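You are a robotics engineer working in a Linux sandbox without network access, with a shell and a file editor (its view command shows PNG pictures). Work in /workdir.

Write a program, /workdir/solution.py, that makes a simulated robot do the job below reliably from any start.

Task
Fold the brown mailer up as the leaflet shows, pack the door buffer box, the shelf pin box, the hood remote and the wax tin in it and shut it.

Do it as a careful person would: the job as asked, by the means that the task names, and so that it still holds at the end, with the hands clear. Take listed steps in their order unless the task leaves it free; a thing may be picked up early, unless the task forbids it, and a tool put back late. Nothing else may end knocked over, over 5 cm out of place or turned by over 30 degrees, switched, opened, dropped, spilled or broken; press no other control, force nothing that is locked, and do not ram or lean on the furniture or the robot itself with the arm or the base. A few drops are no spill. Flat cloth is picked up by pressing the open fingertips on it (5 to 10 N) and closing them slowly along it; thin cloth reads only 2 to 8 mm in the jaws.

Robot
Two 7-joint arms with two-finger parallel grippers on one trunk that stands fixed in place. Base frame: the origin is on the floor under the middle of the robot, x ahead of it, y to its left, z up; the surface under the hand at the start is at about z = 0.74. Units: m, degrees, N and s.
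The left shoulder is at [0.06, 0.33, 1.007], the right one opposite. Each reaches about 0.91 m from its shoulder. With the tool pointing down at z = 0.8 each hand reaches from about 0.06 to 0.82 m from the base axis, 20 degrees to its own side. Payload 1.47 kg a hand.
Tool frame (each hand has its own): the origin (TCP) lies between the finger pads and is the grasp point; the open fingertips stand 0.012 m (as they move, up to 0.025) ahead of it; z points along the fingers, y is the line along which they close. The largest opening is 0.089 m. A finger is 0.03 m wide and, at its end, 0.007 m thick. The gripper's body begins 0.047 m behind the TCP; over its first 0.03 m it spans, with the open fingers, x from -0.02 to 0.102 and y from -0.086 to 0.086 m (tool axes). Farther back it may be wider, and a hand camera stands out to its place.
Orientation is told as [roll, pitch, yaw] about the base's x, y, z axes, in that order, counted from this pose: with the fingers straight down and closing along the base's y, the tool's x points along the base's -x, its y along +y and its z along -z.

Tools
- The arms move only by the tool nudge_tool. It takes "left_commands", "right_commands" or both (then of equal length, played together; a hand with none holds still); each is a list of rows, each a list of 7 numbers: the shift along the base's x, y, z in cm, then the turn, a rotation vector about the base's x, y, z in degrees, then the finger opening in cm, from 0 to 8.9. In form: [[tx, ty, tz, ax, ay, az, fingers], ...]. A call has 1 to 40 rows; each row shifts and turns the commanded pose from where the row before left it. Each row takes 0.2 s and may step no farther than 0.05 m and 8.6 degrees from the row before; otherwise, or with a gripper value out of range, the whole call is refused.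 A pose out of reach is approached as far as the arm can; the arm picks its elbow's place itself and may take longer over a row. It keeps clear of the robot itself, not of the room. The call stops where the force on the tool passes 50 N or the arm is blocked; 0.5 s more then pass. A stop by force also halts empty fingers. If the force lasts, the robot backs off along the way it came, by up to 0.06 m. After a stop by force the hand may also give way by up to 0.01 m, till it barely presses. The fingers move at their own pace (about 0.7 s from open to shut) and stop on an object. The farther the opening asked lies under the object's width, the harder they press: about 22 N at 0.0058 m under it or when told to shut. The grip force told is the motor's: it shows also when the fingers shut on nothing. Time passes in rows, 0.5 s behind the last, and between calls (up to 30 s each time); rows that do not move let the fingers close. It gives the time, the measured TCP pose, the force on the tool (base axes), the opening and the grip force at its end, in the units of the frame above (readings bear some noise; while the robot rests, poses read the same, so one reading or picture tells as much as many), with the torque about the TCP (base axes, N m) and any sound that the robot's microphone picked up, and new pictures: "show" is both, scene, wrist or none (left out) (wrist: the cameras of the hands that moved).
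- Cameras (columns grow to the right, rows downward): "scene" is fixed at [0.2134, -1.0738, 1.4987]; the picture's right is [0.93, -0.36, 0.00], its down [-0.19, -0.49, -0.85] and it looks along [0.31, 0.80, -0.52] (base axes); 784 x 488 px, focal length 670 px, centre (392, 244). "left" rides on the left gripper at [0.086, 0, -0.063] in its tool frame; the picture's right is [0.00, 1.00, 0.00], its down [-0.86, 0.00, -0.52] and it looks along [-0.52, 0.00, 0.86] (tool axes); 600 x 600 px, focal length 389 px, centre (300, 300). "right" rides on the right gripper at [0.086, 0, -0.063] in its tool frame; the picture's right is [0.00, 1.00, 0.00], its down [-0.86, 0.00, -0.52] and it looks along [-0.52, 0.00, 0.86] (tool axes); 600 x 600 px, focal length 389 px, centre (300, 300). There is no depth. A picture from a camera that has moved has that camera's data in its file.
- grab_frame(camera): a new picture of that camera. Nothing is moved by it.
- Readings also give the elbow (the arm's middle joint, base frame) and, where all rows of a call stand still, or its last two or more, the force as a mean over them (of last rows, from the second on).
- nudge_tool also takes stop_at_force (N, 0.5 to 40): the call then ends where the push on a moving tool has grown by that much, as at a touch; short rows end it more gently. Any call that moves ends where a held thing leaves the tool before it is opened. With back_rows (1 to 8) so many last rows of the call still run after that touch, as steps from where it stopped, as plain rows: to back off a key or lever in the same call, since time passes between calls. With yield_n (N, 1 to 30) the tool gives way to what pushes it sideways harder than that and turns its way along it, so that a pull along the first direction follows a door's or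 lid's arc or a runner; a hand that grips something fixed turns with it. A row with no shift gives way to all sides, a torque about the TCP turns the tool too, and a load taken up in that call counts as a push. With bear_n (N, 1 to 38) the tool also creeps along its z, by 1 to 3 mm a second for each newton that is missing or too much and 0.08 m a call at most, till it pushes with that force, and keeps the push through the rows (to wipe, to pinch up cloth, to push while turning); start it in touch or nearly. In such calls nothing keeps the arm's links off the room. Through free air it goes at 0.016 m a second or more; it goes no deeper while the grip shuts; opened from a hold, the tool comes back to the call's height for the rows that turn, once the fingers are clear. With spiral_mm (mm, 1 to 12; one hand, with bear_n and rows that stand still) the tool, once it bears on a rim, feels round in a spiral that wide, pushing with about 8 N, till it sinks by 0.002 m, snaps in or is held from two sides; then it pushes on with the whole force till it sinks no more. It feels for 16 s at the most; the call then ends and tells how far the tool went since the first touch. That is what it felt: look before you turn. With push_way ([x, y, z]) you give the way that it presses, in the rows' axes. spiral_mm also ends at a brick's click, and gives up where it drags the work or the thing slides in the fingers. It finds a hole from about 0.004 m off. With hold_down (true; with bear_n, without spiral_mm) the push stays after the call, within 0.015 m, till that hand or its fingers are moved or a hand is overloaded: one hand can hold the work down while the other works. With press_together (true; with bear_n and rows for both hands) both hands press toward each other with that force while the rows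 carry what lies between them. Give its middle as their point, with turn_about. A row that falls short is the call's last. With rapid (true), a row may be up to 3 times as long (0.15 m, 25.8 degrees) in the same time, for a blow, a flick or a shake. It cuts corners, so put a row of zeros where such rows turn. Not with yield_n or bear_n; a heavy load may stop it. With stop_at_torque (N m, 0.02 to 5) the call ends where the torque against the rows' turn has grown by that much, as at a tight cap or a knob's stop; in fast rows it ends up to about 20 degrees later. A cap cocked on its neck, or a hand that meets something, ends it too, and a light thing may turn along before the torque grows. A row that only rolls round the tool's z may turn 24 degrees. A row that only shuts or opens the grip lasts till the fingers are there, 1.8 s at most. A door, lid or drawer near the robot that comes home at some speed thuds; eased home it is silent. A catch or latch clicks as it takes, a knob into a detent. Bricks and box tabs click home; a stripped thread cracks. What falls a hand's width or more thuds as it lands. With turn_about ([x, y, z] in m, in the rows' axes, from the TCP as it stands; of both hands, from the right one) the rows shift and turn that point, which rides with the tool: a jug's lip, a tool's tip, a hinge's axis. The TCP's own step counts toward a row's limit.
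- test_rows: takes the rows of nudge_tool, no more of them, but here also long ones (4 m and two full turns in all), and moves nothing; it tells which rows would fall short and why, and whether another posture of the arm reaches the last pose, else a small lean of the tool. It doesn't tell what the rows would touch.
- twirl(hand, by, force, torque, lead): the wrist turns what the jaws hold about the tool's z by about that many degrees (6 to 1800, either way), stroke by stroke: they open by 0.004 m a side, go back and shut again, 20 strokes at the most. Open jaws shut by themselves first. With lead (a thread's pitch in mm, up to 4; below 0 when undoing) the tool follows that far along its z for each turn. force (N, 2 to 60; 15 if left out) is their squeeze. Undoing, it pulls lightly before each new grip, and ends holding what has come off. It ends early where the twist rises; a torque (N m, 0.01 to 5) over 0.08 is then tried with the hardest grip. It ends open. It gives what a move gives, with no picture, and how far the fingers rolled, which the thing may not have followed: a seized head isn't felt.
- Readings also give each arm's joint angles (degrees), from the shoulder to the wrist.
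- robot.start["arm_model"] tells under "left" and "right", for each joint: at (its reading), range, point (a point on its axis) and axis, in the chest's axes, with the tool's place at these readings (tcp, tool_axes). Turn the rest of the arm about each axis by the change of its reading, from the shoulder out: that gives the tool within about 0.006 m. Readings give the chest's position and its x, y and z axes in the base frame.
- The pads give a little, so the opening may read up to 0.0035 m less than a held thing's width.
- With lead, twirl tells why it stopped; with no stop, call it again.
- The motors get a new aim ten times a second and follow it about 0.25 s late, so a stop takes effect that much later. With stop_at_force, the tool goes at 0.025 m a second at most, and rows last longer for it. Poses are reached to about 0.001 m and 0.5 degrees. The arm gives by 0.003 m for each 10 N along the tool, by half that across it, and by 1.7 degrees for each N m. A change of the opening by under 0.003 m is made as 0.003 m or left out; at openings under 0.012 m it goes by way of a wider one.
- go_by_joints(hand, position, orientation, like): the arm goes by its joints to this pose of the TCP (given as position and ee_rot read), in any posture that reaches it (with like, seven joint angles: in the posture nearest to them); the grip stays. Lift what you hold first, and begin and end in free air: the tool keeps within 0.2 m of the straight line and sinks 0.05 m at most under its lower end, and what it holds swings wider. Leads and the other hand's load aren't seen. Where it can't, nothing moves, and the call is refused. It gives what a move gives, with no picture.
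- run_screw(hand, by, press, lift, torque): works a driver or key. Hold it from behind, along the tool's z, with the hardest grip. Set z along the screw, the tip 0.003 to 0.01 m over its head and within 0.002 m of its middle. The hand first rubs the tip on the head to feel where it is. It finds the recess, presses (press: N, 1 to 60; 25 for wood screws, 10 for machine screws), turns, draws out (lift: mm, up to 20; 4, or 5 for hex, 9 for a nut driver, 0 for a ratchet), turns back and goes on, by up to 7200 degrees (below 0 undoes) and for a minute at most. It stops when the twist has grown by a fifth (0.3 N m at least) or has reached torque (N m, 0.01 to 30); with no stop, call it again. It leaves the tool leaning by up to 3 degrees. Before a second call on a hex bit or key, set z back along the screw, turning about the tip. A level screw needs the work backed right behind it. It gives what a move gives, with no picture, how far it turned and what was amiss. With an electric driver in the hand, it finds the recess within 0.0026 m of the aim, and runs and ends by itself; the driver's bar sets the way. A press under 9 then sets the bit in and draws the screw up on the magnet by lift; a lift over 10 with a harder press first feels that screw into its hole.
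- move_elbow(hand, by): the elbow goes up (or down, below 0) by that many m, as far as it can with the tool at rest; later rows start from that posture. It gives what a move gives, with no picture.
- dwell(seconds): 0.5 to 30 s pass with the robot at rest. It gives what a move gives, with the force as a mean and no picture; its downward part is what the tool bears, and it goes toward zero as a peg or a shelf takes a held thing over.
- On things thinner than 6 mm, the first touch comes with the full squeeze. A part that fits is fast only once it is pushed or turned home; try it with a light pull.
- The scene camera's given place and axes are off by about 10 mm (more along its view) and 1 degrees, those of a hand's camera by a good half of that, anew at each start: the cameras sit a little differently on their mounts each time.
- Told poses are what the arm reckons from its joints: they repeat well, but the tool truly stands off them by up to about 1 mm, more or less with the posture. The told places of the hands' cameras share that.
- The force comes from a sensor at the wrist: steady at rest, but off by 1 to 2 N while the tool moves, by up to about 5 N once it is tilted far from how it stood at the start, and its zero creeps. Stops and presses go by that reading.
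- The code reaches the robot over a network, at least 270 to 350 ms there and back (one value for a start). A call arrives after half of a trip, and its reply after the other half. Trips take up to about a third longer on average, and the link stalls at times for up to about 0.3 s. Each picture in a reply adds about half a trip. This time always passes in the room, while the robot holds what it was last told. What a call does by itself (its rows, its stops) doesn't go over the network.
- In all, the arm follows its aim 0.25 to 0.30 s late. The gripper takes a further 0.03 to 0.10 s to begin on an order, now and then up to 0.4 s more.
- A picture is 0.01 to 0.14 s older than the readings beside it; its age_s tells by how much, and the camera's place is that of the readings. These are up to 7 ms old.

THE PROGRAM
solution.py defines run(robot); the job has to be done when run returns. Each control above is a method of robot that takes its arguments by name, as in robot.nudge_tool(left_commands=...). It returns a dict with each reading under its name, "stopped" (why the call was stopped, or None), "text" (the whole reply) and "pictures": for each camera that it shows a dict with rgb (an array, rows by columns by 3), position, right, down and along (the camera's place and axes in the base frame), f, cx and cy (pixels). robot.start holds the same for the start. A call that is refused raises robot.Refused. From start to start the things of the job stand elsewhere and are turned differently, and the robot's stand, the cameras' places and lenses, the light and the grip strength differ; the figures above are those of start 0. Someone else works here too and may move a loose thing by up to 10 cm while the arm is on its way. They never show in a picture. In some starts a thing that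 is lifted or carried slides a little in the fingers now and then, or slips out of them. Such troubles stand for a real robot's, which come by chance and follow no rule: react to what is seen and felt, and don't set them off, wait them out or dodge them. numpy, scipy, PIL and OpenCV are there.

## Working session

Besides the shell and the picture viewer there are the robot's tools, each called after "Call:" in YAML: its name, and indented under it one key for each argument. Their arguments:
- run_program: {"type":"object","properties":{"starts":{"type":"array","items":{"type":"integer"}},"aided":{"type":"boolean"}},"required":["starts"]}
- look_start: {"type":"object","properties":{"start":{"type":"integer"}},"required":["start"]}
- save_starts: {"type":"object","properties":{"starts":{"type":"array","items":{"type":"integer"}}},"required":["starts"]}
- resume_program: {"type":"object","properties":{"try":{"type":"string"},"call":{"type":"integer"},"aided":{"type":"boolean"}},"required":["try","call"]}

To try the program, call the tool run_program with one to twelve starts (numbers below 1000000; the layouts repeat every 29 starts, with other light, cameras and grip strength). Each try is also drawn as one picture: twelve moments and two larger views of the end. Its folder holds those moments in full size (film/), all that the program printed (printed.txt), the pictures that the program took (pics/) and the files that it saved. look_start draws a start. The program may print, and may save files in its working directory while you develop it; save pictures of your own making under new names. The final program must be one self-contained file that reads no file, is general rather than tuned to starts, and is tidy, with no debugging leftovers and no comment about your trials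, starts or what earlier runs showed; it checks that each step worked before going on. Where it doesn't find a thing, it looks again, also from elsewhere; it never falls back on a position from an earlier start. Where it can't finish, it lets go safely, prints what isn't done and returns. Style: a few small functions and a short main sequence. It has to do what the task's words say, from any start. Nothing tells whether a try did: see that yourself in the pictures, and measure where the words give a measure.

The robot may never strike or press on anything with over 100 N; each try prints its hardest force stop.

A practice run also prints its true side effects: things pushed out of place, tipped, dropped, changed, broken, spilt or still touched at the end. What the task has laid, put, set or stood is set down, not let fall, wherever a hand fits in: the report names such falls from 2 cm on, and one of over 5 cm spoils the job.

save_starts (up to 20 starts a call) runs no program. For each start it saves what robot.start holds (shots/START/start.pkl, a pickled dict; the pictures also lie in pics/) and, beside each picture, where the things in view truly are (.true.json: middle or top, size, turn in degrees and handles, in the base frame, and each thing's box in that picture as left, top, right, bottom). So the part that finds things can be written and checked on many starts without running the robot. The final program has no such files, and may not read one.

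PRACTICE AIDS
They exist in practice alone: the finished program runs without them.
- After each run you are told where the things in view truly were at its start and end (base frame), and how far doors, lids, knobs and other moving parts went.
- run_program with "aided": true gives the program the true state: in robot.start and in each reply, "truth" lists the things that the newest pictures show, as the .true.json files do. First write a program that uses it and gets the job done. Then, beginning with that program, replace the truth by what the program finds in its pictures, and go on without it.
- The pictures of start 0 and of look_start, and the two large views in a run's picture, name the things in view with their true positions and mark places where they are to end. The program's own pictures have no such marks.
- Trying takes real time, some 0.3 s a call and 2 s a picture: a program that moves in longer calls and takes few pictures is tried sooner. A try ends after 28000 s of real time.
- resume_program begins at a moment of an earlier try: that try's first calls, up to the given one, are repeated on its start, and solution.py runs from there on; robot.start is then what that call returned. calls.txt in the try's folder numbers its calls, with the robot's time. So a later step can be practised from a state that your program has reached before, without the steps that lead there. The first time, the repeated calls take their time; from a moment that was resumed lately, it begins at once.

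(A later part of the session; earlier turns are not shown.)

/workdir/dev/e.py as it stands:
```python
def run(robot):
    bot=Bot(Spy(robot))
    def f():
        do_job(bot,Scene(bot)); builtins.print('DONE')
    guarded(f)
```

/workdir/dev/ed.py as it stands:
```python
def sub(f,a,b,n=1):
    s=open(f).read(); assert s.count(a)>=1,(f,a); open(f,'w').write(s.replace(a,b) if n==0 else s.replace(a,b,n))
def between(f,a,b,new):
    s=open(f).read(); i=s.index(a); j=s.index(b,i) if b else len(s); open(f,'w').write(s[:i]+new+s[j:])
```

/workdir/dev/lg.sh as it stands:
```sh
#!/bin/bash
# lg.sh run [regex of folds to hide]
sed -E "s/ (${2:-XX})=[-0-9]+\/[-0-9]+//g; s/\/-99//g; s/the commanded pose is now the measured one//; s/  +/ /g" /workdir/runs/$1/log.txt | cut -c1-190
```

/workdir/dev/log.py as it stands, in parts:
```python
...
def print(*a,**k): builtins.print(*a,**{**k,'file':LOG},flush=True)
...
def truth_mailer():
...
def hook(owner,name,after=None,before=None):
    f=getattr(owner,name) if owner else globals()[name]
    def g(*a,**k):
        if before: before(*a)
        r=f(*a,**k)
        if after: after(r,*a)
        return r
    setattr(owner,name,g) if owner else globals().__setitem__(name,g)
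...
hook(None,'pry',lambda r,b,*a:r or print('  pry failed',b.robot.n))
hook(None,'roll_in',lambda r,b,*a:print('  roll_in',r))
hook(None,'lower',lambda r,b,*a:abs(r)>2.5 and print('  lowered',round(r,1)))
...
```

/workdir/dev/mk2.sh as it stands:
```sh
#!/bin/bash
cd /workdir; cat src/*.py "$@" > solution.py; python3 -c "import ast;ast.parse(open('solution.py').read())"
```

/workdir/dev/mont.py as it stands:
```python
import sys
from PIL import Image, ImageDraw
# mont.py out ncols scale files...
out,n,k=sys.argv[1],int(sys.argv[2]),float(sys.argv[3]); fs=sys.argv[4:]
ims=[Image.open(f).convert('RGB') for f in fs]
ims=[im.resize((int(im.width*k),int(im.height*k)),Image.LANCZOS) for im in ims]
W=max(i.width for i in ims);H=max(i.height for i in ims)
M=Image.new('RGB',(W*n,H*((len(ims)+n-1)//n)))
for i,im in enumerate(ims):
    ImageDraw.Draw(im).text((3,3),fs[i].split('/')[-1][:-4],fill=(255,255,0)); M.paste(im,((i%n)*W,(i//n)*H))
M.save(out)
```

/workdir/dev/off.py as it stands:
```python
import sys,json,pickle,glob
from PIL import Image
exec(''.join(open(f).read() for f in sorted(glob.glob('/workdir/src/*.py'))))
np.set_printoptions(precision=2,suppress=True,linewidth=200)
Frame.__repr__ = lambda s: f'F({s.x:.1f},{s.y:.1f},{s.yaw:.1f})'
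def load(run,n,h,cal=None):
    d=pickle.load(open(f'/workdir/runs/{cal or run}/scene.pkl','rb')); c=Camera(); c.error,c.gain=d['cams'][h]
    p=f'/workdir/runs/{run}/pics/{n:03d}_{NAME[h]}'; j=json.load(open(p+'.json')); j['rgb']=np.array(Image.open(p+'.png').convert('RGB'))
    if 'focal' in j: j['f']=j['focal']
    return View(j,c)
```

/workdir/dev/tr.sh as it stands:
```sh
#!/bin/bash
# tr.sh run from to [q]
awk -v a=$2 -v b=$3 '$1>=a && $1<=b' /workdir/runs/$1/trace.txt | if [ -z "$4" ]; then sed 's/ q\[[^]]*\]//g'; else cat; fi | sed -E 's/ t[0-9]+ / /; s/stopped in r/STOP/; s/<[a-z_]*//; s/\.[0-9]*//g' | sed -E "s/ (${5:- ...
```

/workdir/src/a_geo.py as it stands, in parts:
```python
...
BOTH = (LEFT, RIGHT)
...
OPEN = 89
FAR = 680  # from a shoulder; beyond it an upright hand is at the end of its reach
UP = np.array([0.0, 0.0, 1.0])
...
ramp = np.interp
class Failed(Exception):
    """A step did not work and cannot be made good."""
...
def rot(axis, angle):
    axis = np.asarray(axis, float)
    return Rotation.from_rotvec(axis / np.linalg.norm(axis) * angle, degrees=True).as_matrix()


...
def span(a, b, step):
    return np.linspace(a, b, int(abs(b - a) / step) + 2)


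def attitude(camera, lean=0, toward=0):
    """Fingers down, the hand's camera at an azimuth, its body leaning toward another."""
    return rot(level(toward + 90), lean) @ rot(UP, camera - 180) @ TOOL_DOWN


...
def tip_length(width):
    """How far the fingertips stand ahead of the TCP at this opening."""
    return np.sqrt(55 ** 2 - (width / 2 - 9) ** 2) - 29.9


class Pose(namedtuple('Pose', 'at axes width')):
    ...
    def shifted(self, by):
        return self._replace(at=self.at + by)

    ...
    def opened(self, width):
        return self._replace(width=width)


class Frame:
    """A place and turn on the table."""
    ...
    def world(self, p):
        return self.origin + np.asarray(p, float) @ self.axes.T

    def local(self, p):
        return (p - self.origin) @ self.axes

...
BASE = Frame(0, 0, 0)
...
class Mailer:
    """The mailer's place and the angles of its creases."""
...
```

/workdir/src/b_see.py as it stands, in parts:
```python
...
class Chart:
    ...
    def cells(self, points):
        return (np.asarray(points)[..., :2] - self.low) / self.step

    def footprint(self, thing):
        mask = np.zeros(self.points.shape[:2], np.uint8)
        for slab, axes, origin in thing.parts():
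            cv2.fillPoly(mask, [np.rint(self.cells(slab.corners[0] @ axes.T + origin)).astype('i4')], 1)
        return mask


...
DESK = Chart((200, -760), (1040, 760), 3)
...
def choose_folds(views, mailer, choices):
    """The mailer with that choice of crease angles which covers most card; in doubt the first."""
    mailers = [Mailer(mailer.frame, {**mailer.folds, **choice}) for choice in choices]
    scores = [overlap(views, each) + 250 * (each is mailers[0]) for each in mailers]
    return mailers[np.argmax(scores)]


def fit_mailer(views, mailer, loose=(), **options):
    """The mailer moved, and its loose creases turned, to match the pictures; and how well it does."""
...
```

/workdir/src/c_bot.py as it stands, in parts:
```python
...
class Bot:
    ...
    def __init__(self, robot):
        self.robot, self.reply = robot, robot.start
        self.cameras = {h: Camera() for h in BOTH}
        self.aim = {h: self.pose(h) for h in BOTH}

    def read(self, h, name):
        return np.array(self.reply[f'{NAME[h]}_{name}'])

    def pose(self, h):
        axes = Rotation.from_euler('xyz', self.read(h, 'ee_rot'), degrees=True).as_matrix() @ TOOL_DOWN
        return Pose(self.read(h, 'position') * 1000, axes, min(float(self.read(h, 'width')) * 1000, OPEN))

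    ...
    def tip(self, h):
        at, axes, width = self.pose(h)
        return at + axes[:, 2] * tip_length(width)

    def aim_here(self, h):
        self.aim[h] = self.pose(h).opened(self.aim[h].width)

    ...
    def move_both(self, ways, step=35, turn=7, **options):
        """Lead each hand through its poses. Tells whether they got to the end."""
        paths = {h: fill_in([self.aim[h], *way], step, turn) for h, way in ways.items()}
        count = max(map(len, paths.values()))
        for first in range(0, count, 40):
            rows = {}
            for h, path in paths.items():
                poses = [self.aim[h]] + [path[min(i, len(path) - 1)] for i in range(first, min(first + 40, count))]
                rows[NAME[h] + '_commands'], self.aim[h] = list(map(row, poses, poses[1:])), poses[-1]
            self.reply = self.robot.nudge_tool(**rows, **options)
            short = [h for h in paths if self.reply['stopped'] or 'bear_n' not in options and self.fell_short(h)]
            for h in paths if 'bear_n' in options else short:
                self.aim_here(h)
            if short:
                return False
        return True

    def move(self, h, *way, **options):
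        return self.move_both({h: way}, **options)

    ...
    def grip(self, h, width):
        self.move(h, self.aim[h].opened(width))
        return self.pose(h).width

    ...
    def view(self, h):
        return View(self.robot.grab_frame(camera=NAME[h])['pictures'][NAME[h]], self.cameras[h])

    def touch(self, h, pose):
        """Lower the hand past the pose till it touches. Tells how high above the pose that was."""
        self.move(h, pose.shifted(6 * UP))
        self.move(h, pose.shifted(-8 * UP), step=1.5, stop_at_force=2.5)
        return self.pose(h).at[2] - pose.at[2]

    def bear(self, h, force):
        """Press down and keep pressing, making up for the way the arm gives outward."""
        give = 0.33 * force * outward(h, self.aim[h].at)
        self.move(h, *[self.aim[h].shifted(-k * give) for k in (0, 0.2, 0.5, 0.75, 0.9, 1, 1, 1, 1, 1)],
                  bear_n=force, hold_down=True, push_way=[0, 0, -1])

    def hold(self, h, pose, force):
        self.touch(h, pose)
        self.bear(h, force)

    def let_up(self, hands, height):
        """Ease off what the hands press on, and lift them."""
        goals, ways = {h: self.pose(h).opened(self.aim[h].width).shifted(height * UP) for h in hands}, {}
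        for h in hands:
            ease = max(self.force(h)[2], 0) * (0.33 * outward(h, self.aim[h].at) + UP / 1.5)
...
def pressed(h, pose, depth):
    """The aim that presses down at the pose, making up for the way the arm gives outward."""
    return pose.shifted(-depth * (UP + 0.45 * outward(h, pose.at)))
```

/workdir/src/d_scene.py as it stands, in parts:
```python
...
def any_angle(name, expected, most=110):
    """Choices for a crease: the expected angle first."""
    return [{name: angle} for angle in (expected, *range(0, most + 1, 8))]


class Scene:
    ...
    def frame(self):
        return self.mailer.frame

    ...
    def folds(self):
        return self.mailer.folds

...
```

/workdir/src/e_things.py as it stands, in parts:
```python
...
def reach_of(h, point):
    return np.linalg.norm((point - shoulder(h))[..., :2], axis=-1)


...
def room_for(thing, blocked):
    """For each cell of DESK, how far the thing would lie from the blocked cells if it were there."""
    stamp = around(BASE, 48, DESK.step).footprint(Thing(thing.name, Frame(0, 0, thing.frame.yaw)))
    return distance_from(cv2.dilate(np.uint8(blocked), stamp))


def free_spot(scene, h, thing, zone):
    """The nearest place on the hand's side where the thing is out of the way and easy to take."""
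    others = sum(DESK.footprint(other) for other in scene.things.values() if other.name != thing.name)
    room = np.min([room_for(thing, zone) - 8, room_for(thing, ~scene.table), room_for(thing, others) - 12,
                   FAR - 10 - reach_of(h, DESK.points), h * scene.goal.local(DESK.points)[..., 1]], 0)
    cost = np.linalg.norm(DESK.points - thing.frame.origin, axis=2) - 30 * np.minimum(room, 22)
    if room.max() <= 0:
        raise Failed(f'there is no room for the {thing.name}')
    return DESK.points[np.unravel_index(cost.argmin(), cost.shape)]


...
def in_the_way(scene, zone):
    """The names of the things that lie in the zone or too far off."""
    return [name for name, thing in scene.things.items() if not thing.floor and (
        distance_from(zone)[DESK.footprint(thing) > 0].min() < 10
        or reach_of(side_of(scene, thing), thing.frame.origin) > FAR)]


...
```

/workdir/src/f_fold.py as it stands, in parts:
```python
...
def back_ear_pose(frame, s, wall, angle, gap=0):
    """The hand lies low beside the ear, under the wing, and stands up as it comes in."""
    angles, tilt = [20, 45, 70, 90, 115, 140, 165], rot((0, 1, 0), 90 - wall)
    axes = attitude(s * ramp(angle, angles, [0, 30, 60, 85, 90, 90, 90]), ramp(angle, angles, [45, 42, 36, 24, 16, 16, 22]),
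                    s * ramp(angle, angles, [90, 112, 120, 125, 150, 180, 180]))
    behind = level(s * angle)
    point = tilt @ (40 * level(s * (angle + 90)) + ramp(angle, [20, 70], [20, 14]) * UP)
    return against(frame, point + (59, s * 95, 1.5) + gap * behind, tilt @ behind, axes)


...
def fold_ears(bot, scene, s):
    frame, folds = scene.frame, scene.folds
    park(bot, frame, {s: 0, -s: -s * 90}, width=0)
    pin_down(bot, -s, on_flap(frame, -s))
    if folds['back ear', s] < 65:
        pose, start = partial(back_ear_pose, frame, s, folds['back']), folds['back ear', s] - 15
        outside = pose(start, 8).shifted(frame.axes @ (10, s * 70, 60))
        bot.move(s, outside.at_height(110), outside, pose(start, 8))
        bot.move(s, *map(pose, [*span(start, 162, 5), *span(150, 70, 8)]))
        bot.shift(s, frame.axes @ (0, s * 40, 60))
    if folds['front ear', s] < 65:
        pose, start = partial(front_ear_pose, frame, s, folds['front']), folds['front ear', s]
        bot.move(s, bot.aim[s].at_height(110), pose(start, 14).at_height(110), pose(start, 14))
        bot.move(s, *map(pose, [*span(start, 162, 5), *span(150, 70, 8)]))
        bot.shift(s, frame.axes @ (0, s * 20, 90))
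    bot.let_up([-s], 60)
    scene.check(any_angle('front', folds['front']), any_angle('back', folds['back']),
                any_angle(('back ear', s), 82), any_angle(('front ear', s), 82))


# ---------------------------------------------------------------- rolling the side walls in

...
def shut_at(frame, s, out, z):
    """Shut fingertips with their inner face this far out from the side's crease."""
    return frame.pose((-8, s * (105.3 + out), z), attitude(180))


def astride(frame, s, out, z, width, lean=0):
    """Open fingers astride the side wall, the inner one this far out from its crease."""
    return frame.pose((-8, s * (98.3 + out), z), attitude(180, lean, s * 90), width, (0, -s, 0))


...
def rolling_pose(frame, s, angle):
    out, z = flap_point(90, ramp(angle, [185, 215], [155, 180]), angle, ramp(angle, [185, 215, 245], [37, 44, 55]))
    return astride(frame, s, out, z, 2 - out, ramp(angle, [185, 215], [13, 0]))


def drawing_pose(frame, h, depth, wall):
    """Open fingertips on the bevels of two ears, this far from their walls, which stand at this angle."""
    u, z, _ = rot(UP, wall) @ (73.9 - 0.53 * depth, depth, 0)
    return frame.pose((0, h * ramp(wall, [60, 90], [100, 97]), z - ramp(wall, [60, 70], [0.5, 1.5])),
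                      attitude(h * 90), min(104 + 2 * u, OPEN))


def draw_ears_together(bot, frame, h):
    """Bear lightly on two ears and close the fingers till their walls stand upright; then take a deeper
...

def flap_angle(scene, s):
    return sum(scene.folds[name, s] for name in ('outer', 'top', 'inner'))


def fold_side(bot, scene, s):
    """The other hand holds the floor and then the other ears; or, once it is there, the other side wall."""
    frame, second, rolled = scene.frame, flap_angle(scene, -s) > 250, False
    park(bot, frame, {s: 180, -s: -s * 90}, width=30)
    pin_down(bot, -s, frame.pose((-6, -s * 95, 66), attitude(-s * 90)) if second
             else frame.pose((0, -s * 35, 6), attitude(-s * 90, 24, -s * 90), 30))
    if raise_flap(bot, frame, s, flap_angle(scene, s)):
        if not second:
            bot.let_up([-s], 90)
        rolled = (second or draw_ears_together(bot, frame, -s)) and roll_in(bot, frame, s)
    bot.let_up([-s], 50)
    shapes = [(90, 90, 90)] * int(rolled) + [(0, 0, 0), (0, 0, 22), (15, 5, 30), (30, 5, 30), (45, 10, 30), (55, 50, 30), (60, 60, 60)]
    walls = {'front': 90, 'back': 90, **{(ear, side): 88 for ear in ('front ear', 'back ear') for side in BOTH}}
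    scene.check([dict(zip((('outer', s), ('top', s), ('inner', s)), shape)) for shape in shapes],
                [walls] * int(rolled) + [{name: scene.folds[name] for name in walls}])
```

```bash
cd /workdir; python3 - <<'E'
exec(open('dev/ed.py').read())
f='src/f_fold.py'
between(f,'def drawing_pose','def flap_angle','''def drawing_pose(frame, h, depth, wall, press):
    """Open fingertips on the bevels of two ears, this far from their walls, which stand at this angle."""
    u, z, _ = rot(UP, wall) @ (73.9 - 0.53 * depth, depth, 0)
    tips = (0, h * ramp(wall, [60, 90], [100, 92]), z + 1.5)
    return pressed(h, frame.pose(tips, attitude(h * 90), min(104 + 2 * u, OPEN)), press)


def draw_ears(bot, frame, h, *stations):
    """Bear on two ears and close the fingers. The grip is quicker than the arm, so it is told a row late."""
    top = drawing_pose(frame, h, *stations[0][:2], 0)
    way = [drawing_pose(frame, h, *each) for a, b in zip(stations, stations[1:])
           for each in np.linspace(a, b, int(np.abs(np.subtract(a, b)).sum() / 2))]
    bot.move(h, bot.aim[h].shifted(25 * UP), top.shifted(20 * UP))
    bot.touch(h, top)
    bot.move(h, way[0], *[pose.opened(before.width) for before, pose in zip(way, way[1:])], way[-1])


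def stand_walls_up(bot, scene, h):
    """Draw the front and back walls in by their ears, shifting toward the one that lags.
    Tells whether both are seen to be held upright."""
    mailer, shift = Mailer(scene.frame, {**scene.folds, 'front': 86, 'back': 86}), -1
    draw_ears(bot, mailer.frame, h, (44, 54, 2), (44, 84, 3))
    mailer, _ = fit_mailer([bot.view(h)], mailer, ['front', 'back'])
    for _ in range(4):
        draw_ears(bot, Frame(*mailer.frame.world((shift, 0, 0))[:2], mailer.frame.yaw), h,
                  (33, 66, 3), (38, 88, 4.5), (43, 92, 4.5))
        views = [bot.view(h)]
        for name in ('front', 'back'):
            mailer = choose_folds(views, mailer, any_angle(name, 88, 80))
        mailer, _ = fit_mailer(views, mailer, ['front', 'back'])
        front, back = mailer.folds['front'], mailer.folds['back']
        if min(front, back) > 84:
            return True
        shift += np.clip((front - back) / 4, -2, 2)
    return False


def roll_in(bot, frame, s):
    """Crease the standing flap's top, lead its inner wall down and press the tabs home.
    Tells whether all of that went as it should."""
    bot.move(s, *[shut_at(frame, s, *at) for at in ((-2, 79), (-8, 75), (-14, 70), (-16, 66))], step=5)
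    bot.move(s, pressed(s, shut_at(frame, s, -19, 66), 11), step=3)
    if frame.local(bot.tip(s))[2] > 67.8:
        return False
    bot.move(s, shut_at(frame, s, -15, 65), step=6)
    bot.move(s, astride(frame, s, -30, 70, 70), astride(frame, s, -30, 69, 70, 13),
             *[rolling_pose(frame, s, a) for a in span(185, 245, 6)], step=6, turn=4)
    bot.move(s, *[astride(frame, s, out, 14.5, width) for out, width in ((-18, 20), (-12, 14), (-3, 0))], step=3)
    together = 6 < bot.grip(s, 0) < 11
    bot.grip(s, 44)
    bot.shift(s, 112 * UP)
    if together:
        bot.grip(s, 0)
        bot.move(s, shut_at(frame, s, -10, 80))
        bot.move(s, shut_at(frame, s, -10, 67), step=8)
        bot.move(s, pressed(s, shut_at(frame, s, -10, 66), 21), step=4)
    return together


''')
sub(f,"""        rolled = (second or draw_ears_together(bot, frame, -s)) and roll_in(bot, frame, s)
    bot.let_up([-s], 50)
""","""        rolled = (second or stand_walls_up(bot, scene, -s)) and roll_in(bot, frame, s)
    bot.let_up([s], 50)
    bot.let_up([-s], 50)
""")
sub(f,"ramp(angle, [20, 70], [20, 14]) * UP)","ramp(angle, [-15, 20, 70], [30, 20, 14]) * UP)")
sub(f,"""                any_angle(('back ear', s), 82), any_angle(('front ear', s), 82))
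""","""                any_angle(('back ear', s), 82), any_angle(('front ear', s), 82))
    if np.linalg.norm(scene.frame.origin - frame.origin) > 10:  # it slid, and a half-folded ear hardly shows
        scene.folds.update({(ear, s): min(scene.folds[ear, s], 20) for ear in ('back ear', 'front ear')})
""")
f='src/c_bot.py'
sub(f,"""        self.aim = {h: self.pose(h) for h in BOTH}
""","""        self.aim = {h: self.pose(h) for h in BOTH}
        self.bearing = {}  # the force of a hand that holds the work down
""")
sub(f,"""        count = max(map(len, paths.values()))
""","""        count = max(map(len, paths.values()))
        self.bearing = {h: force for h, force in self.bearing.items() if h not in ways}
""")
sub(f,"""            if short:
                return False
        return True
""","""            if short:
                self.bear_again()
                return False
        return True
""")
sub(f,"""                  bear_n=force, hold_down=True, push_way=[0, 0, -1])
""","""                  bear_n=force, hold_down=True, push_way=[0, 0, -1])
        self.bearing[h] = force

    def bear_again(self):
        \"\"\"A hard stop of one hand makes the other give up its hold.\"\"\"
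        for h, force in list(self.bearing.items()):
            if self.force(h)[2] < force / 2:
                self.aim_here(h)
                self.bear(h, force)
""")
E
cat > /tmp/t.py <<'E'
exec(open('/workdir/dev/off.py').read())
for wall in (50,55,65,75):
    o=[]
    for a in (-15,-5,5,20,45,70,90,140):
        p=back_ear_pose(BASE,1,wall,a,8*(a==-15)); t=BASE.local(p.at+p.axes[:,2]*tip_length(0)); o.append(t[2]-15*abs(p.axes[2,0])-7*abs(p.axes[2,1]))
    print(wall,np.round(o))
E
python3 /tmp/t.py; dev/lg.sh 073_start592 'feR|beR|l|feL|beL' | tail -12;  dev/tr.sh 073_start592 236 300 "" 'feR|beR|oL|toL|iL|l|f|b|feL|beL|oR|toR|iR' | cut -c1-120 | head -50
```

```text
50 [ 4.  5.  7. 10. 19. 25. 31. 34.]
55 [ 7.  8.  9. 11. 18. 23. 29. 32.]
65 [13. 13. 13. 13. 17. 20. 25. 28.]
75 [19. 18. 16. 15. 16. 15. 19. 23.]
 not seen hood remote [0.783, -0.328, 0.748]
#335 F(509.8,-94.3,-0.2) 0.94 err[-1.2 1.7 -0.2] f=68/69 b=65/64 oR=41/40 toR=26/31 iR=36/48
#342 aside hood remote F(780.0,-326.0,180.0) [ 725. -385.]
 >345 heard: thud
 not seen hood remote [0.813, 0.337, 0.008]
 not seen hood remote [0.813, 0.337, 0.008]
 not seen hood remote [0.813, 0.337, 0.008]
 not seen hood remote [0.813, 0.337, 0.008]
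 not seen hood remote [0.813, 0.337, 0.008]
 not seen hood remote [0.813, 0.337, 0.008]
 not seen hood remote [0.813, 0.337, 0.008]
FAILED Failed('the hood remote was not found') ['guarded:1602', 'f:1701', 'do_job:1697', 'clear_away:975', 'put_aside:963', 'search:802']
236 travel |R [195 -160 156] F[0 -0 -0] w89 T[1 -2] 0
238 travel |R [195 -161 86] F[0 -0 -0] w89 T[1 -2] 0
240 travel |R [195 -160 35] F[0 -0 0] w60 T[1 -2] 0
241 pick |R [195 -160 7] F[0 -0 0] w60 T[1 -2] 0
242 grip |R [194 -160 4] F[0 0 0] w36 T[1 -2] 0
243 put_aside |R [221 -190 12] F[0 -0 -0] w36 T[1 -2] 0
244 lower STOP |R [222 -190 3] F[0 -0 0] w36 T[1 -2] 0
245 grip |R [222 -190 6] F[0 0 0] w56 T[1 -2] 0
246 put_aside |R [221 -190 46] F[0 0 -0] w56 T[1 -2] 0
247 travel |R [221 -190 156] F[0 -0 0] w89 T[1 -2] 0
249 travel |R [222 -188 85] F[0 -0 -0] w89 T[1 -2] 0
251 travel |R [222 -279 157] F[0 -0 -0] w89 T[1 -2] 0
252 travel |R [222 -188 156] F[0 -0 0] w89 T[1 -2] 0
254 travel |R [222 -187 86] F[0 -0 -0] w89 T[1 -2] 0
256 travel |R [221 -187 36] F[0 -0 0] w60 T[1 -2] 0
257 pick |R [221 -188 8] F[0 0 0] w60 T[1 -2] 0
258 grip |R [221 -188 4] F[0 -0 0] w36 T[1 -2] 0
259 put_aside |R [220 -191 11] F[0 -0 -0] w36 T[1 -2] 0
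260 lower STOP |R [221 -190 3] F[0 -0 0] w36 T[1 -2] 0
261 grip |R [221 -190 6] F[0 -0 0] w56 T[1 -2] 0
262 put_aside |R [221 -190 46] F[0 -0 0] w56 T[1 -2] 0
263 travel |R [221 -190 156] F[0 0 0] w89 T[1 -2] 0
265 travel |R [222 -188 86] F[0 -0 0] w89 T[1 -2] 0
267 travel |R [223 -279 157] F[0 -0 0] w89 T[1 -2] 0
268 travel |R [222 -189 156] F[-0 -0 0] w89 T[1 -2] 0
270 travel |R [223 -188 86] F[0 -0 -0] w89 T[1 -2] 0
272 travel |R [221 -189 36] F[0 0 0] w60 T[1 -2] 0
273 pick |R [222 -187 7] F[0 -0 0] w60 T[1 -2] 0
274 grip |R [222 -188 3] F[0 -0 0] w36 T[1 -2] 0
275 put_aside |R [221 -190 12] F[0 0 0] w36 T[1 -2] 0
276 lower STOP |R [222 -190 4] F[0 0 0] w36 T[1 -2] 0
277 grip |R [221 -190 6] F[0 -0 0] w56 T[1 -2] 0
278 put_aside |R [221 -190 46] F[0 0 0] w56 T[1 -2] 0
279 travel |R [222 -190 156] F[0 -0 0] w89 T[1 -2] 0
281 travel |R [221 -188 87] F[0 -0 0] w89 T[1 -2] 0
283 travel |R [220 -280 158] F[0 -0 0] w89 T[1 -2] 0
284 travel |R [220 -188 156] F[0 -0 0] w89 T[1 -2] 0
286 travel |R [220 -189 86] F[0 -0 0] w89 T[1 -2] 0
288 travel |R [220 -188 35] F[0 -0 0] w60 T[1 -2] 0
289 pick |R [220 -189 7] F[0 -0 0] w60 T[1 -2] 0
290 grip |R [220 -189 3] F[0 -0 0] w36 T[1 -2] 0
291 put_aside |R [221 -191 12] F[0 -0 0] w36 T[1 -2] 0
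292 lower STOP |R [221 -190 3] F[0 -0 0] w36 T[1 -2] 0
293 grip |R [221 -190 6] F[0 0 0] w56 T[1 -2] 0
294 put_aside |R [221 -190 46] F[0 0 -0] w56 T[1 -2] 0
295 travel |R [220 -190 156] F[0 -0 0] w88 T[1 -2] 0
297 travel |R [221 -188 85] F[-0 -0 0] w88 T[1 -2] 0
299 travel |R [221 -280 158] F[-0 -0 0] w88 T[1 -2] 0
300 travel |R [221 -189 157] F[0 -0 0] w88 T[1 -2] 0
```

```bash
cd /workdir; dev/lg.sh 073_start592 'feR|beR|l|feL|beL' | sed -n '/^#258/,/thud/p' | grep -v "thing off" ;  dev/tr.sh 073_start592 304 346 q 'feR|beR|oL|toL|iL|l|f|b|feL|beL|oR|toR|iR' | cut -c1-150 | grep -v "^[0-9]* travel |L" | head -40; cat runs/073_start592/calls.txt | sed -n '1,3p'
```

```text
#258 aside hood remote F(731.0,-283.6,182.0) [ 731. -286.]
#274 aside hood remote F(731.4,-283.7,182.0) [ 731. -286.]
#290 aside hood remote F(730.7,-283.9,182.0) [ 731. -286.]
#306 aside hood remote F(731.1,-283.6,182.0) [ 731. -286.]
 not seen hood remote [0.783, -0.328, 0.748]
 not seen hood remote [0.783, -0.328, 0.748]
#335 F(509.8,-94.3,-0.2) 0.94 err[-1.2 1.7 -0.2] f=68/69 b=65/64 oR=41/40 toR=26/31 iR=36/48
#342 aside hood remote F(780.0,-326.0,180.0) [ 725. -385.]
 >345 heard: thud
304 travel |R [222 -188 36] F[0 0 0] w60 q[2 51 2 69 -2 60 3] T[1 -2] 0
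305 pick |R [221 -188 7] F[0 -0 0] w60 q[2 54 2 70 -2 57 3] T[1 -2] 0
306 grip |R [221 -188 4] F[0 -0 0] w36 q[2 54 2 70 -2 57 3] T[1 -2] 0
307 put_aside |R [222 -190 12] F[0 -0 0] w36 q[2 53 2 70 -2 58 3] T[1 -2] 0
308 lower STOP |R [221 -191 4] F[0 -0 0] w36 q[2 54 2 70 -2 57 3] T[1 -2] 0
309 grip |R [221 -191 7] F[0 -0 0] w56 q[2 54 2 70 -2 57 3] T[1 -2] 0
310 put_aside |R [221 -190 47] F[0 0 0] w56 q[2 50 2 69 -2 61 3] T[1 -2] 0
311 travel |R [221 -190 156] F[0 0 0] w89 q[2 45 3 61 -2 74 2] T[1 -2] 0
313 travel |R [222 -189 86] F[-0 -0 0] w89 q[2 48 3 67 -2 65 3] T[1 -2] 0
315 travel |R [222 -280 158] F[0 -0 0] w89 q[-5 46 2 60 -1 75 -5] T[1 -2] 0
316 travel |R [222 -188 156] F[0 0 0] w89 q[3 46 2 60 -2 74 3] T[1 -2] 0
318 travel |R [222 -188 87] F[0 -0 0] w89 q[2 48 2 67 -2 65 3] T[1 -2] 0
320 travel |R [221 -188 36] F[0 0 0] w60 q[2 51 2 69 -2 60 3] T[1 -2] 0
321 pick STOP |R [222 -189 16] F[0 0 1] w60 q[3 53 2 69 -2 58 3] T[1 -2] 0
322 grip |R [221 -189 15] F[1 -0 2] w60 q[3 53 2 70 -2 57 3] T[1 -2] 0
323 travel |R [221 -278 148] F[0 -0 0] w60 q[-4 45 1 61 -1 74 -5] T[1 -2] 0
336 travel |R [267 -232 158] F[0 -0 0] w89 q[0 43 0 68 0 56 0] T[1 -1] 0
338 travel |R [266 -232 89] F[0 0 0] w89 q[0 47 0 73 0 48 0] T[1 -1] 0
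340 travel |R [267 -232 37] F[0 -0 0] w60 q[0 50 0 74 0 43 0] T[1 -1] 0
341 pick |R [268 -232 10] F[0 0 0] w60 q[0 53 0 74 0 40 0] T[1 -1] 0
342 grip |R [268 -232 6] F[0 0 0] w36 q[0 53 0 74 0 40 0] T[1 -1] 0
343 put_aside |R [213 -292 14] F[0 0 -0] w36 q[-6 42 1 93 1 33 -6] T[1 -1] 0
344 lower STOP |R [214 -290 6] F[0 -0 0] w36 q[-6 43 1 93 1 32 -6] T[1 -1] 0
345 grip |R [212 -291 9] F[0 -0 0] w56 q[-6 43 1 93 1 32 -6] T[1 -1] 0
346 put_aside |R [213 -291 49] F[0 -0 0] w56 q[-6 39 1 93 1 36 -6] T[1 -1] 0
1 0.9 s nudge_tool
2 2.4 s go_by_joints
3 3.4 s nudge_tool
```

```bash
cd /workdir; cat > /tmp/t.py <<'E'
exec(open('/workdir/dev/off.py').read())
ims=[]
for r in ('073_start592','073_start582','073_start580'):
    d=pickle.load(open(f'runs/{r}/scene.pkl','rb')); sh=DESK.points.shape[:2]; t=np.unpackbits(d['table'])[:sh[0]*sh[1]].reshape(sh)
    im=np.dstack([t*150]*3).astype('u1'); c=DESK.cells((725,-385)).astype(int); cv2.circle(im,tuple(map(int,c)),3,(255,0,0),-1)
    ims.append(im[::-1]); ys=DESK.points[t>0]; print(r,ys.min(0),ys.max(0))
Image.fromarray(np.hstack(ims)).save('/tmp/a.png')
E
python3 /tmp/t.py; ls runs/073_start592/pics | grep right.png | tail -12; python3 dev/mont.py /tmp/m.png 2 0.8 /tmp/a.png runs/073_start592/pics/000_scene.png
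```

```text
073_start592 [ 386. -370.  740.] [1037.  737.  740.]
073_start582 [ 389. -472.  740.] [1037.  734.  740.]
073_start580 [ 386. -523.  740.] [1037.  719.  740.]
378_right.png
381_right.png
384_right.png
386_right.png
388_right.png
398_right.png
402_right.png
406_right.png
409_right.png
412_right.png
418_right.png
422_right.png
```

View /tmp/m.png

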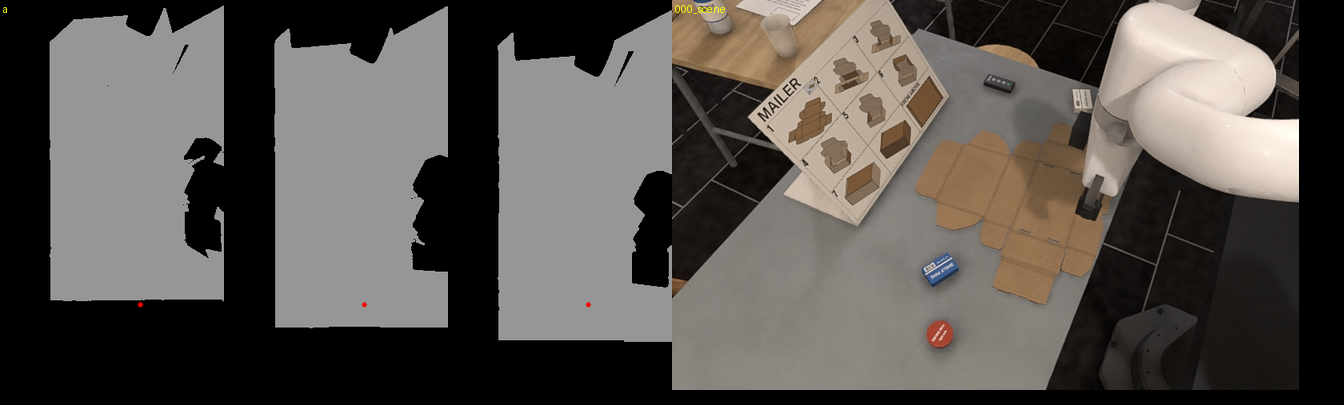

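```bash
cd /workdir; python3 - <<'E'
exec(open('dev/ed.py').read())
f='src/e_things.py'
sub(f,"""    room = np.min([room_for(thing, zone) - 8, room_for(thing, ~scene.table), room_for(thing, others) - 12,
                   FAR - 10 - reach_of(h, DESK.points), h * scene.goal.local(DESK.points)[..., 1]], 0)
    cost = np.linalg.norm(DESK.points - thing.frame.origin, axis=2) - 30 * np.minimum(room, 22)
    if room.max() <= 0:
        raise Failed(f'there is no room for the {thing.name}')
""","""    room = np.min([room_for(thing, zone) - 11, room_for(thing, ~scene.table), room_for(thing, others) - 12,
                   FAR - 10 - reach_of(h, DESK.points), h * scene.goal.local(DESK.points)[..., 1]], 0)
    if room.max() <= 0:
        raise Failed(f'there is no room for the {thing.name}')
    cost = np.where(room > 0, np.linalg.norm(DESK.points - thing.frame.origin, axis=2) - 30 * np.minimum(room, 19), np.inf)
""")
sub(f,"[DESK.footprint(thing) > 0].min() < 10","[DESK.footprint(thing) > 0].min() < 7")
f='src/f_fold.py'
sub(f,"[30, 20, 14]) * UP)","[32, 22, 14]) * UP)")
sub('dev/log.py',"hook(None,'roll_in',","hook(None,'fit_mailer',lambda r,v,m,l=(),*a:list(l)==['front','back'] and len(v)==1 and print('  walls',*['%.0f/%.0f'%(r[0].folds[k],truth_mailer()[1].get(k,-99)) for k in l],SC[0].frame.local(r[0].frame.origin)[:2]))\nhook(None,'roll_in',")
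E
dev/mk2.sh dev/log.py dev/e.py
```

```text
(no output)
```

Call:
run_program:
  starts: [580,582,583,588,591,592,593,594,595,596,597,598]
  aided: true

```text
start 580: the program ran to its end; ended at 676 s after 260 calls; force stops 0; side effects: none; picture: runs/076_start580/film.png
truly, at the start (base frame, m): brown mailer middle [0.529, -0.102, 0.741], turned -99.0 degrees; door buffer box middle [0.627, -0.422, 0.748], turned -73.0 degrees; brown mailer inside top [0.533, -0.103, 0.743], turned -99.0 degrees; shelf pin box middle [0.659, 0.282, 0.749], turned 52.0 degrees; hood remote middle [0.654, -0.322, 0.748], turned 106.0 degrees; wax tin middle [0.744, 0.078, 0.749], turned 146.0 degrees; brown mailer right front ear middle [0.421, -0.207, 0.741], turned to -0.0 degrees (shut 90.0, open 0.0); brown mailer right outer wall middle [0.507, -0.231, 0.741], turned to -0.0 degrees (shut 90.0, open 0.0); brown mailer right wall top middle [0.502, -0.265, 0.741], turned to 0.0 degrees (shut 90.0, open 0.0); brown mailer right inner wall middle [0.496, -0.299, 0.741], turned to 0.0 degrees (shut 90.0, open 0.0); brown mailer front wall middle [0.44, -0.088, 0.741], turned to 0.0 degrees (shut 90.0, open 0.0); brown mailer right back ear middle [0.597, -0.237, 0.741], turned to 0.0 degrees (shut 90.0, open 0.0); brown mailer back wall middle [0.618, -0.117, 0.741], turned to -0.0 degrees (shut 90.0, open 0.0); brown mailer left front ear middle [0.461, 0.032, 0.741], turned to -0.0 degrees (shut 90.0, open 0.0); brown mailer left outer wall middle [0.55, 0.026, 0.741], turned to -0.0 degrees (shut 90.0, open 0.0); brown mailer right lid wing middle [0.688, -0.241, 0.741], turned to 0.0 degrees (shut 90.0, open 0.0)
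truly, at the end (base frame, m): brown mailer middle [0.504, 0.031, 0.786], turned -94.0 degrees; door buffer box middle [0.627, -0.422, 0.748], turned -73.0 degrees; hood remote middle [0.654, -0.322, 0.748], turned 106.0 degrees; brown mailer left inner wall middle [0.518, 0.229, 0.788], turned to 0.7 degrees (shut 90.0, open 0.0); brown mailer left wall top middle [0.515, 0.195, 0.787], turned to 0.6 degrees (shut 90.0, open 0.0); brown mailer left front ear middle [0.509, 0.129, 0.846], turned to 80.7 degrees (shut 90.0, open 0.0); brown mailer left outer wall middle [0.513, 0.16, 0.787], turned to 0.3 degrees (shut 90.0, open 0.0); brown mailer right wall top middle [0.518, -0.126, 0.806], turned to 51.6 degrees (shut 90.0, open 0.0); brown mailer right inner wall middle [0.537, -0.105, 0.821], turned to 61.6 degrees (shut 90.0, open 0.0); brown mailer right front ear middle [0.496, -0.07, 0.846], turned to 76.9 degrees (shut 90.0, open 0.0); brown mailer right outer wall middle [0.506, -0.097, 0.795], turned to 26.1 degrees (shut 90.0, open 0.0); brown mailer front wall middle [0.48, 0.032, 0.859], turned to 68.6 degrees (shut 90.0, open 0.0); brown mailer right back ear middle [0.562, -0.075, 0.771], turned to 76.3 degrees (shut 90.0, open 0.0); brown mailer right lid wing middle [0.654, -0.09, 0.762], turned to 1.3 degrees (shut 90.0, open 0.0)
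truly, parts that move: brown mailer right front ear turns from 90 (shut) to 0 (open) degrees: -0 at the start, -0.8 to 135.3 on the way, 76.9 at the end; brown mailer right outer wall turns from 90 (shut) to 0 (open) degrees: -0 at the start, -0 to 90.4 on the way, 26.1 at the end; brown mailer right wall top turns from 90 (shut) to 0 (open) degrees: 0 at the start, -0.9 to 98 on the way, 51.6 at the end; brown mailer right inner wall turns from 90 (shut) to 0 (open) degrees: 0 at the start, 0 to 110.6 on the way, 61.6 at the end; brown mailer front wall turns from 90 (shut) to 0 (open) degrees: 0 at the start, 0 to 134.5 on the way, 68.6 at the end; brown mailer right back ear turns from 90 (shut) to 0 (open) degrees: 0 at the start, -1.1 to 130.7 on the way, 76.3 at the end; brown mailer back wall turns from 90 (shut) to 0 (open) degrees: -0 at the start, -0 to 81.1 on the way, 57.7 at the end; brown mailer left front ear turns from 90 (shut) to 0 (open) degrees: -0 at the start, -0.8 to 139 on the way, 80.7 at the end
FAILED

start 582: the program ran to its end; ended at 719 s after 273 calls; force stops 0; side effects: none; picture: runs/076_start582/film.png
truly, at the start (base frame, m): brown mailer middle [0.597, -0.004, 0.741], turned -122.0 degrees; door buffer box middle [0.566, -0.354, 0.748], turned -64.0 degrees; brown mailer inside top [0.601, -0.006, 0.743], turned -122.0 degrees; shelf pin box middle [0.645, 0.301, 0.749], turned -39.0 degrees; hood remote middle [0.758, -0.341, 0.748], turned 136.0 degrees; wax tin middle [0.475, 0.198, 0.749], turned 122.0 degrees; brown mailer right inner wall middle [0.491, -0.172, 0.741], turned to 0.0 degrees (shut 90.0, open 0.0); brown mailer right wall top middle [0.509, -0.143, 0.741], turned to 0.0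 degrees (shut 90.0, open 0.0); brown mailer right outer wall middle [0.528, -0.113, 0.741], turned to -0.0 degrees (shut 90.0, open 0.0); brown mailer right front ear middle [0.457, -0.058, 0.741], turned to -0.0 degrees (shut 90.0, open 0.0); brown mailer right back ear middle [0.608, -0.154, 0.741], turned to 0.0 degrees (shut 90.0, open 0.0); brown mailer front wall middle [0.521, 0.045, 0.741], turned to 0.0 degrees (shut 90.0, open 0.0); brown mailer left front ear middle [0.587, 0.147, 0.741], turned to -0.0 degrees (shut 90.0, open 0.0); brown mailer right lid wing middle [0.69, -0.193, 0.741], turned to 0.0 degrees (shut 90.0, open 0.0); brown mailer back wall middle [0.674, -0.052, 0.741], turned to -0.0 degrees (shut 90.0, open 0.0)
truly, at the end (base frame, m): brown mailer middle [0.535, -0.177, 0.791], turned -107.0 degrees; door buffer box middle [0.566, -0.354, 0.748], turned -64.0 degrees; brown mailer inside top [0.539, -0.178, 0.788], turned -107.0 degrees; shelf pin box middle [0.645, 0.301, 0.749], turned -39.0 degrees; wax tin middle [0.476, 0.369, 0.749], turned 122.0 degrees; brown mailer right front ear middle [0.512, -0.274, 0.848], turned to 80.5 degrees (shut 90.0, open 0.0); brown mailer front wall middle [0.521, -0.173, 0.865], turned to 70.4 degrees (shut 90.0, open 0.0); brown mailer right inner wall middle [0.562, -0.312, 0.833], turned to 71.6 degrees (shut 90.0, open 0.0); brown mailer right wall top middle [0.536, -0.324, 0.819], turned to 9.9 degrees (shut 90.0, open 0.0); brown mailer right outer wall middle [0.52, -0.296, 0.804], turned to 49.5 degrees (shut 90.0, open 0.0); brown mailer left front ear middle [0.569, -0.075, 0.85], turned to 60.8 degrees (shut 90.0, open 0.0); brown mailer back wall middle [0.597, -0.195, 0.744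], turned to 60.1 degrees (shut 90.0, open 0.0); brown mailer right lid wing middle [0.651, -0.326, 0.753], turned to 1.4 degrees (shut 90.0, open 0.0); brown mailer left outer wall middle [0.573, -0.052, 0.791], turned to 0.5 degrees (shut 90.0, open 0.0); brown mailer lid middle [0.682, -0.22, 0.753], turned to 2.8 degrees (shut 90.0, open 0.0); brown mailer left back ear middle [0.625, -0.09, 0.767], turned to 59.7 degrees (shut 90.0, open 0.0)
truly, parts that move: brown mailer right inner wall turns from 90 (shut) to 0 (open) degrees: 0 at the start, 0 to 124.5 on the way, 71.6 at the end; brown mailer right wall top turns from 90 (shut) to 0 (open) degrees: 0 at the start, -5.2 to 76.4 on the way, 9.9 at the end; brown mailer right outer wall turns from 90 (shut) to 0 (open) degrees: -0 at the start, -0 to 90.4 on the way, 49.5 at the end; brown mailer right front ear turns from 90 (shut) to 0 (open) degrees: -0 at the start, -1.8 to 138.7 on the way, 80.5 at the end; brown mailer right back ear turns from 90 (shut) to 0 (open) degrees: 0 at the start, -1.1 to 133.6 on the way, 77.8 at the end; brown mailer front wall turns from 90 (shut) to 0 (open) degrees: 0 at the start, 0 to 135.7 on the way, 70.4 at the end; brown mailer left front ear turns from 90 (shut) to 0 (open) degrees: -0 at the start, -1.8 to 134.5 on the way, 60.8 at the end; brown mailer right lid wing turns from 90 (shut) to 0 (open) degrees: 0 at the start, -1.3 to 12 on the way, 1.4 at the end
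FAILED

start 583: the program ran to its end; ended at 950 s after 367 calls; force stops 0; side effects: none; picture: runs/076_start583/film.png
truly, at the start (base frame, m): brown mailer middle [0.521, -0.109, 0.741], turned -108.0 degrees; door buffer box middle [0.571, -0.511, 0.748], turned 66.0 degrees; brown mailer inside top [0.525, -0.11, 0.743], turned -108.0 degrees; shelf pin box middle [0.473, 0.131, 0.749], turned -160.0 degrees; hood remote middle [0.781, -0.344, 0.748], turned 83.0 degrees; wax tin middle [0.571, 0.227, 0.749], turned 65.0 degrees; brown mailer left front ear middle [0.473, 0.034, 0.741], turned to -0.0 degrees (shut 90.0, open 0.0); brown mailer front wall middle [0.435, -0.081, 0.741], turned to 0.0 degrees (shut 90.0, open 0.0); brown mailer right front ear middle [0.399, -0.197, 0.741], turned to -0.0 degrees (shut 90.0, open 0.0); brown mailer right inner wall middle [0.46, -0.298, 0.741], turned to 0.0 degrees (shut 90.0, open 0.0); brown mailer right wall top middle [0.471, -0.266, 0.741], turned to 0.0 degrees (shut 90.0, open 0.0); brown mailer right outer wall middle [0.481, -0.232, 0.741], turned to -0.0 degrees (shut 90.0, open 0.0); brown mailer left outer wall middle [0.561, 0.015, 0.741], turned to -0.0 degrees (shut 90.0, open 0.0); brown mailer left wall top middle [0.571, 0.048, 0.741], turned to 0.0 degrees (shut 90.0, open 0.0); brown mailer left inner wall middle [0.582, 0.081, 0.741], turned to 0.0 degrees (shut 90.0, open 0.0); brown mailer right back ear middle [0.569, -0.251, 0.741], turned to 0.0 degrees (shut 90.0, open 0.0)
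truly, at the end (base frame, m): brown mailer middle [0.487, -0.015, 0.741], turned -92.0 degrees; door buffer box middle [0.571, -0.511, 0.748], turned 66.0 degrees; brown mailer inside top [0.491, -0.015, 0.743], turned -92.0 degrees; shelf pin box middle [0.445, 0.361, 0.749], turned -160.0 degrees; hood remote middle [0.71, -0.36, 0.748], turned 82.0 degrees; wax tin middle [0.59, 0.271, 0.749], turned 65.0 degrees; brown mailer right lid wing middle [0.59, -0.129, 0.853], turned to 1.2 degrees (shut 90.0, open 0.0); brown mailer right wall top middle [0.482, -0.151, 0.794], turned to 48.5 degrees (shut 90.0, open 0.0); brown mailer left lid wing middle [0.599, 0.092, 0.853], turned to -0.0 degrees (shut 90.0, open 0.0); brown mailer right inner wall middle [0.483, -0.122, 0.809], turned to 59.2 degrees (shut 90.0, open 0.0); brown mailer left inner wall middle [0.495, 0.184, 0.743], turned to 0.8 degrees (shut 90.0, open 0.0); brown mailer right back ear middle [0.531, -0.117, 0.78], turned to 77.6 degrees (shut 90.0, open 0.0); brown mailer right outer wall middle [0.483, -0.132, 0.766], turned to 51.6 degrees (shut 90.0, open 0.0); brown mailer left wall top middle [0.493, 0.15, 0.742], turned to 0.6 degrees (shut 90.0, open 0.0); brown mailer left front ear middle [0.443, 0.094, 0.778], turned to 62.3 degrees (shut 90.0, open 0.0); brown mailer left back ear middle [0.54, 0.087, 0.779], turned to 71.6 degrees (shut 90.0, open 0.0)
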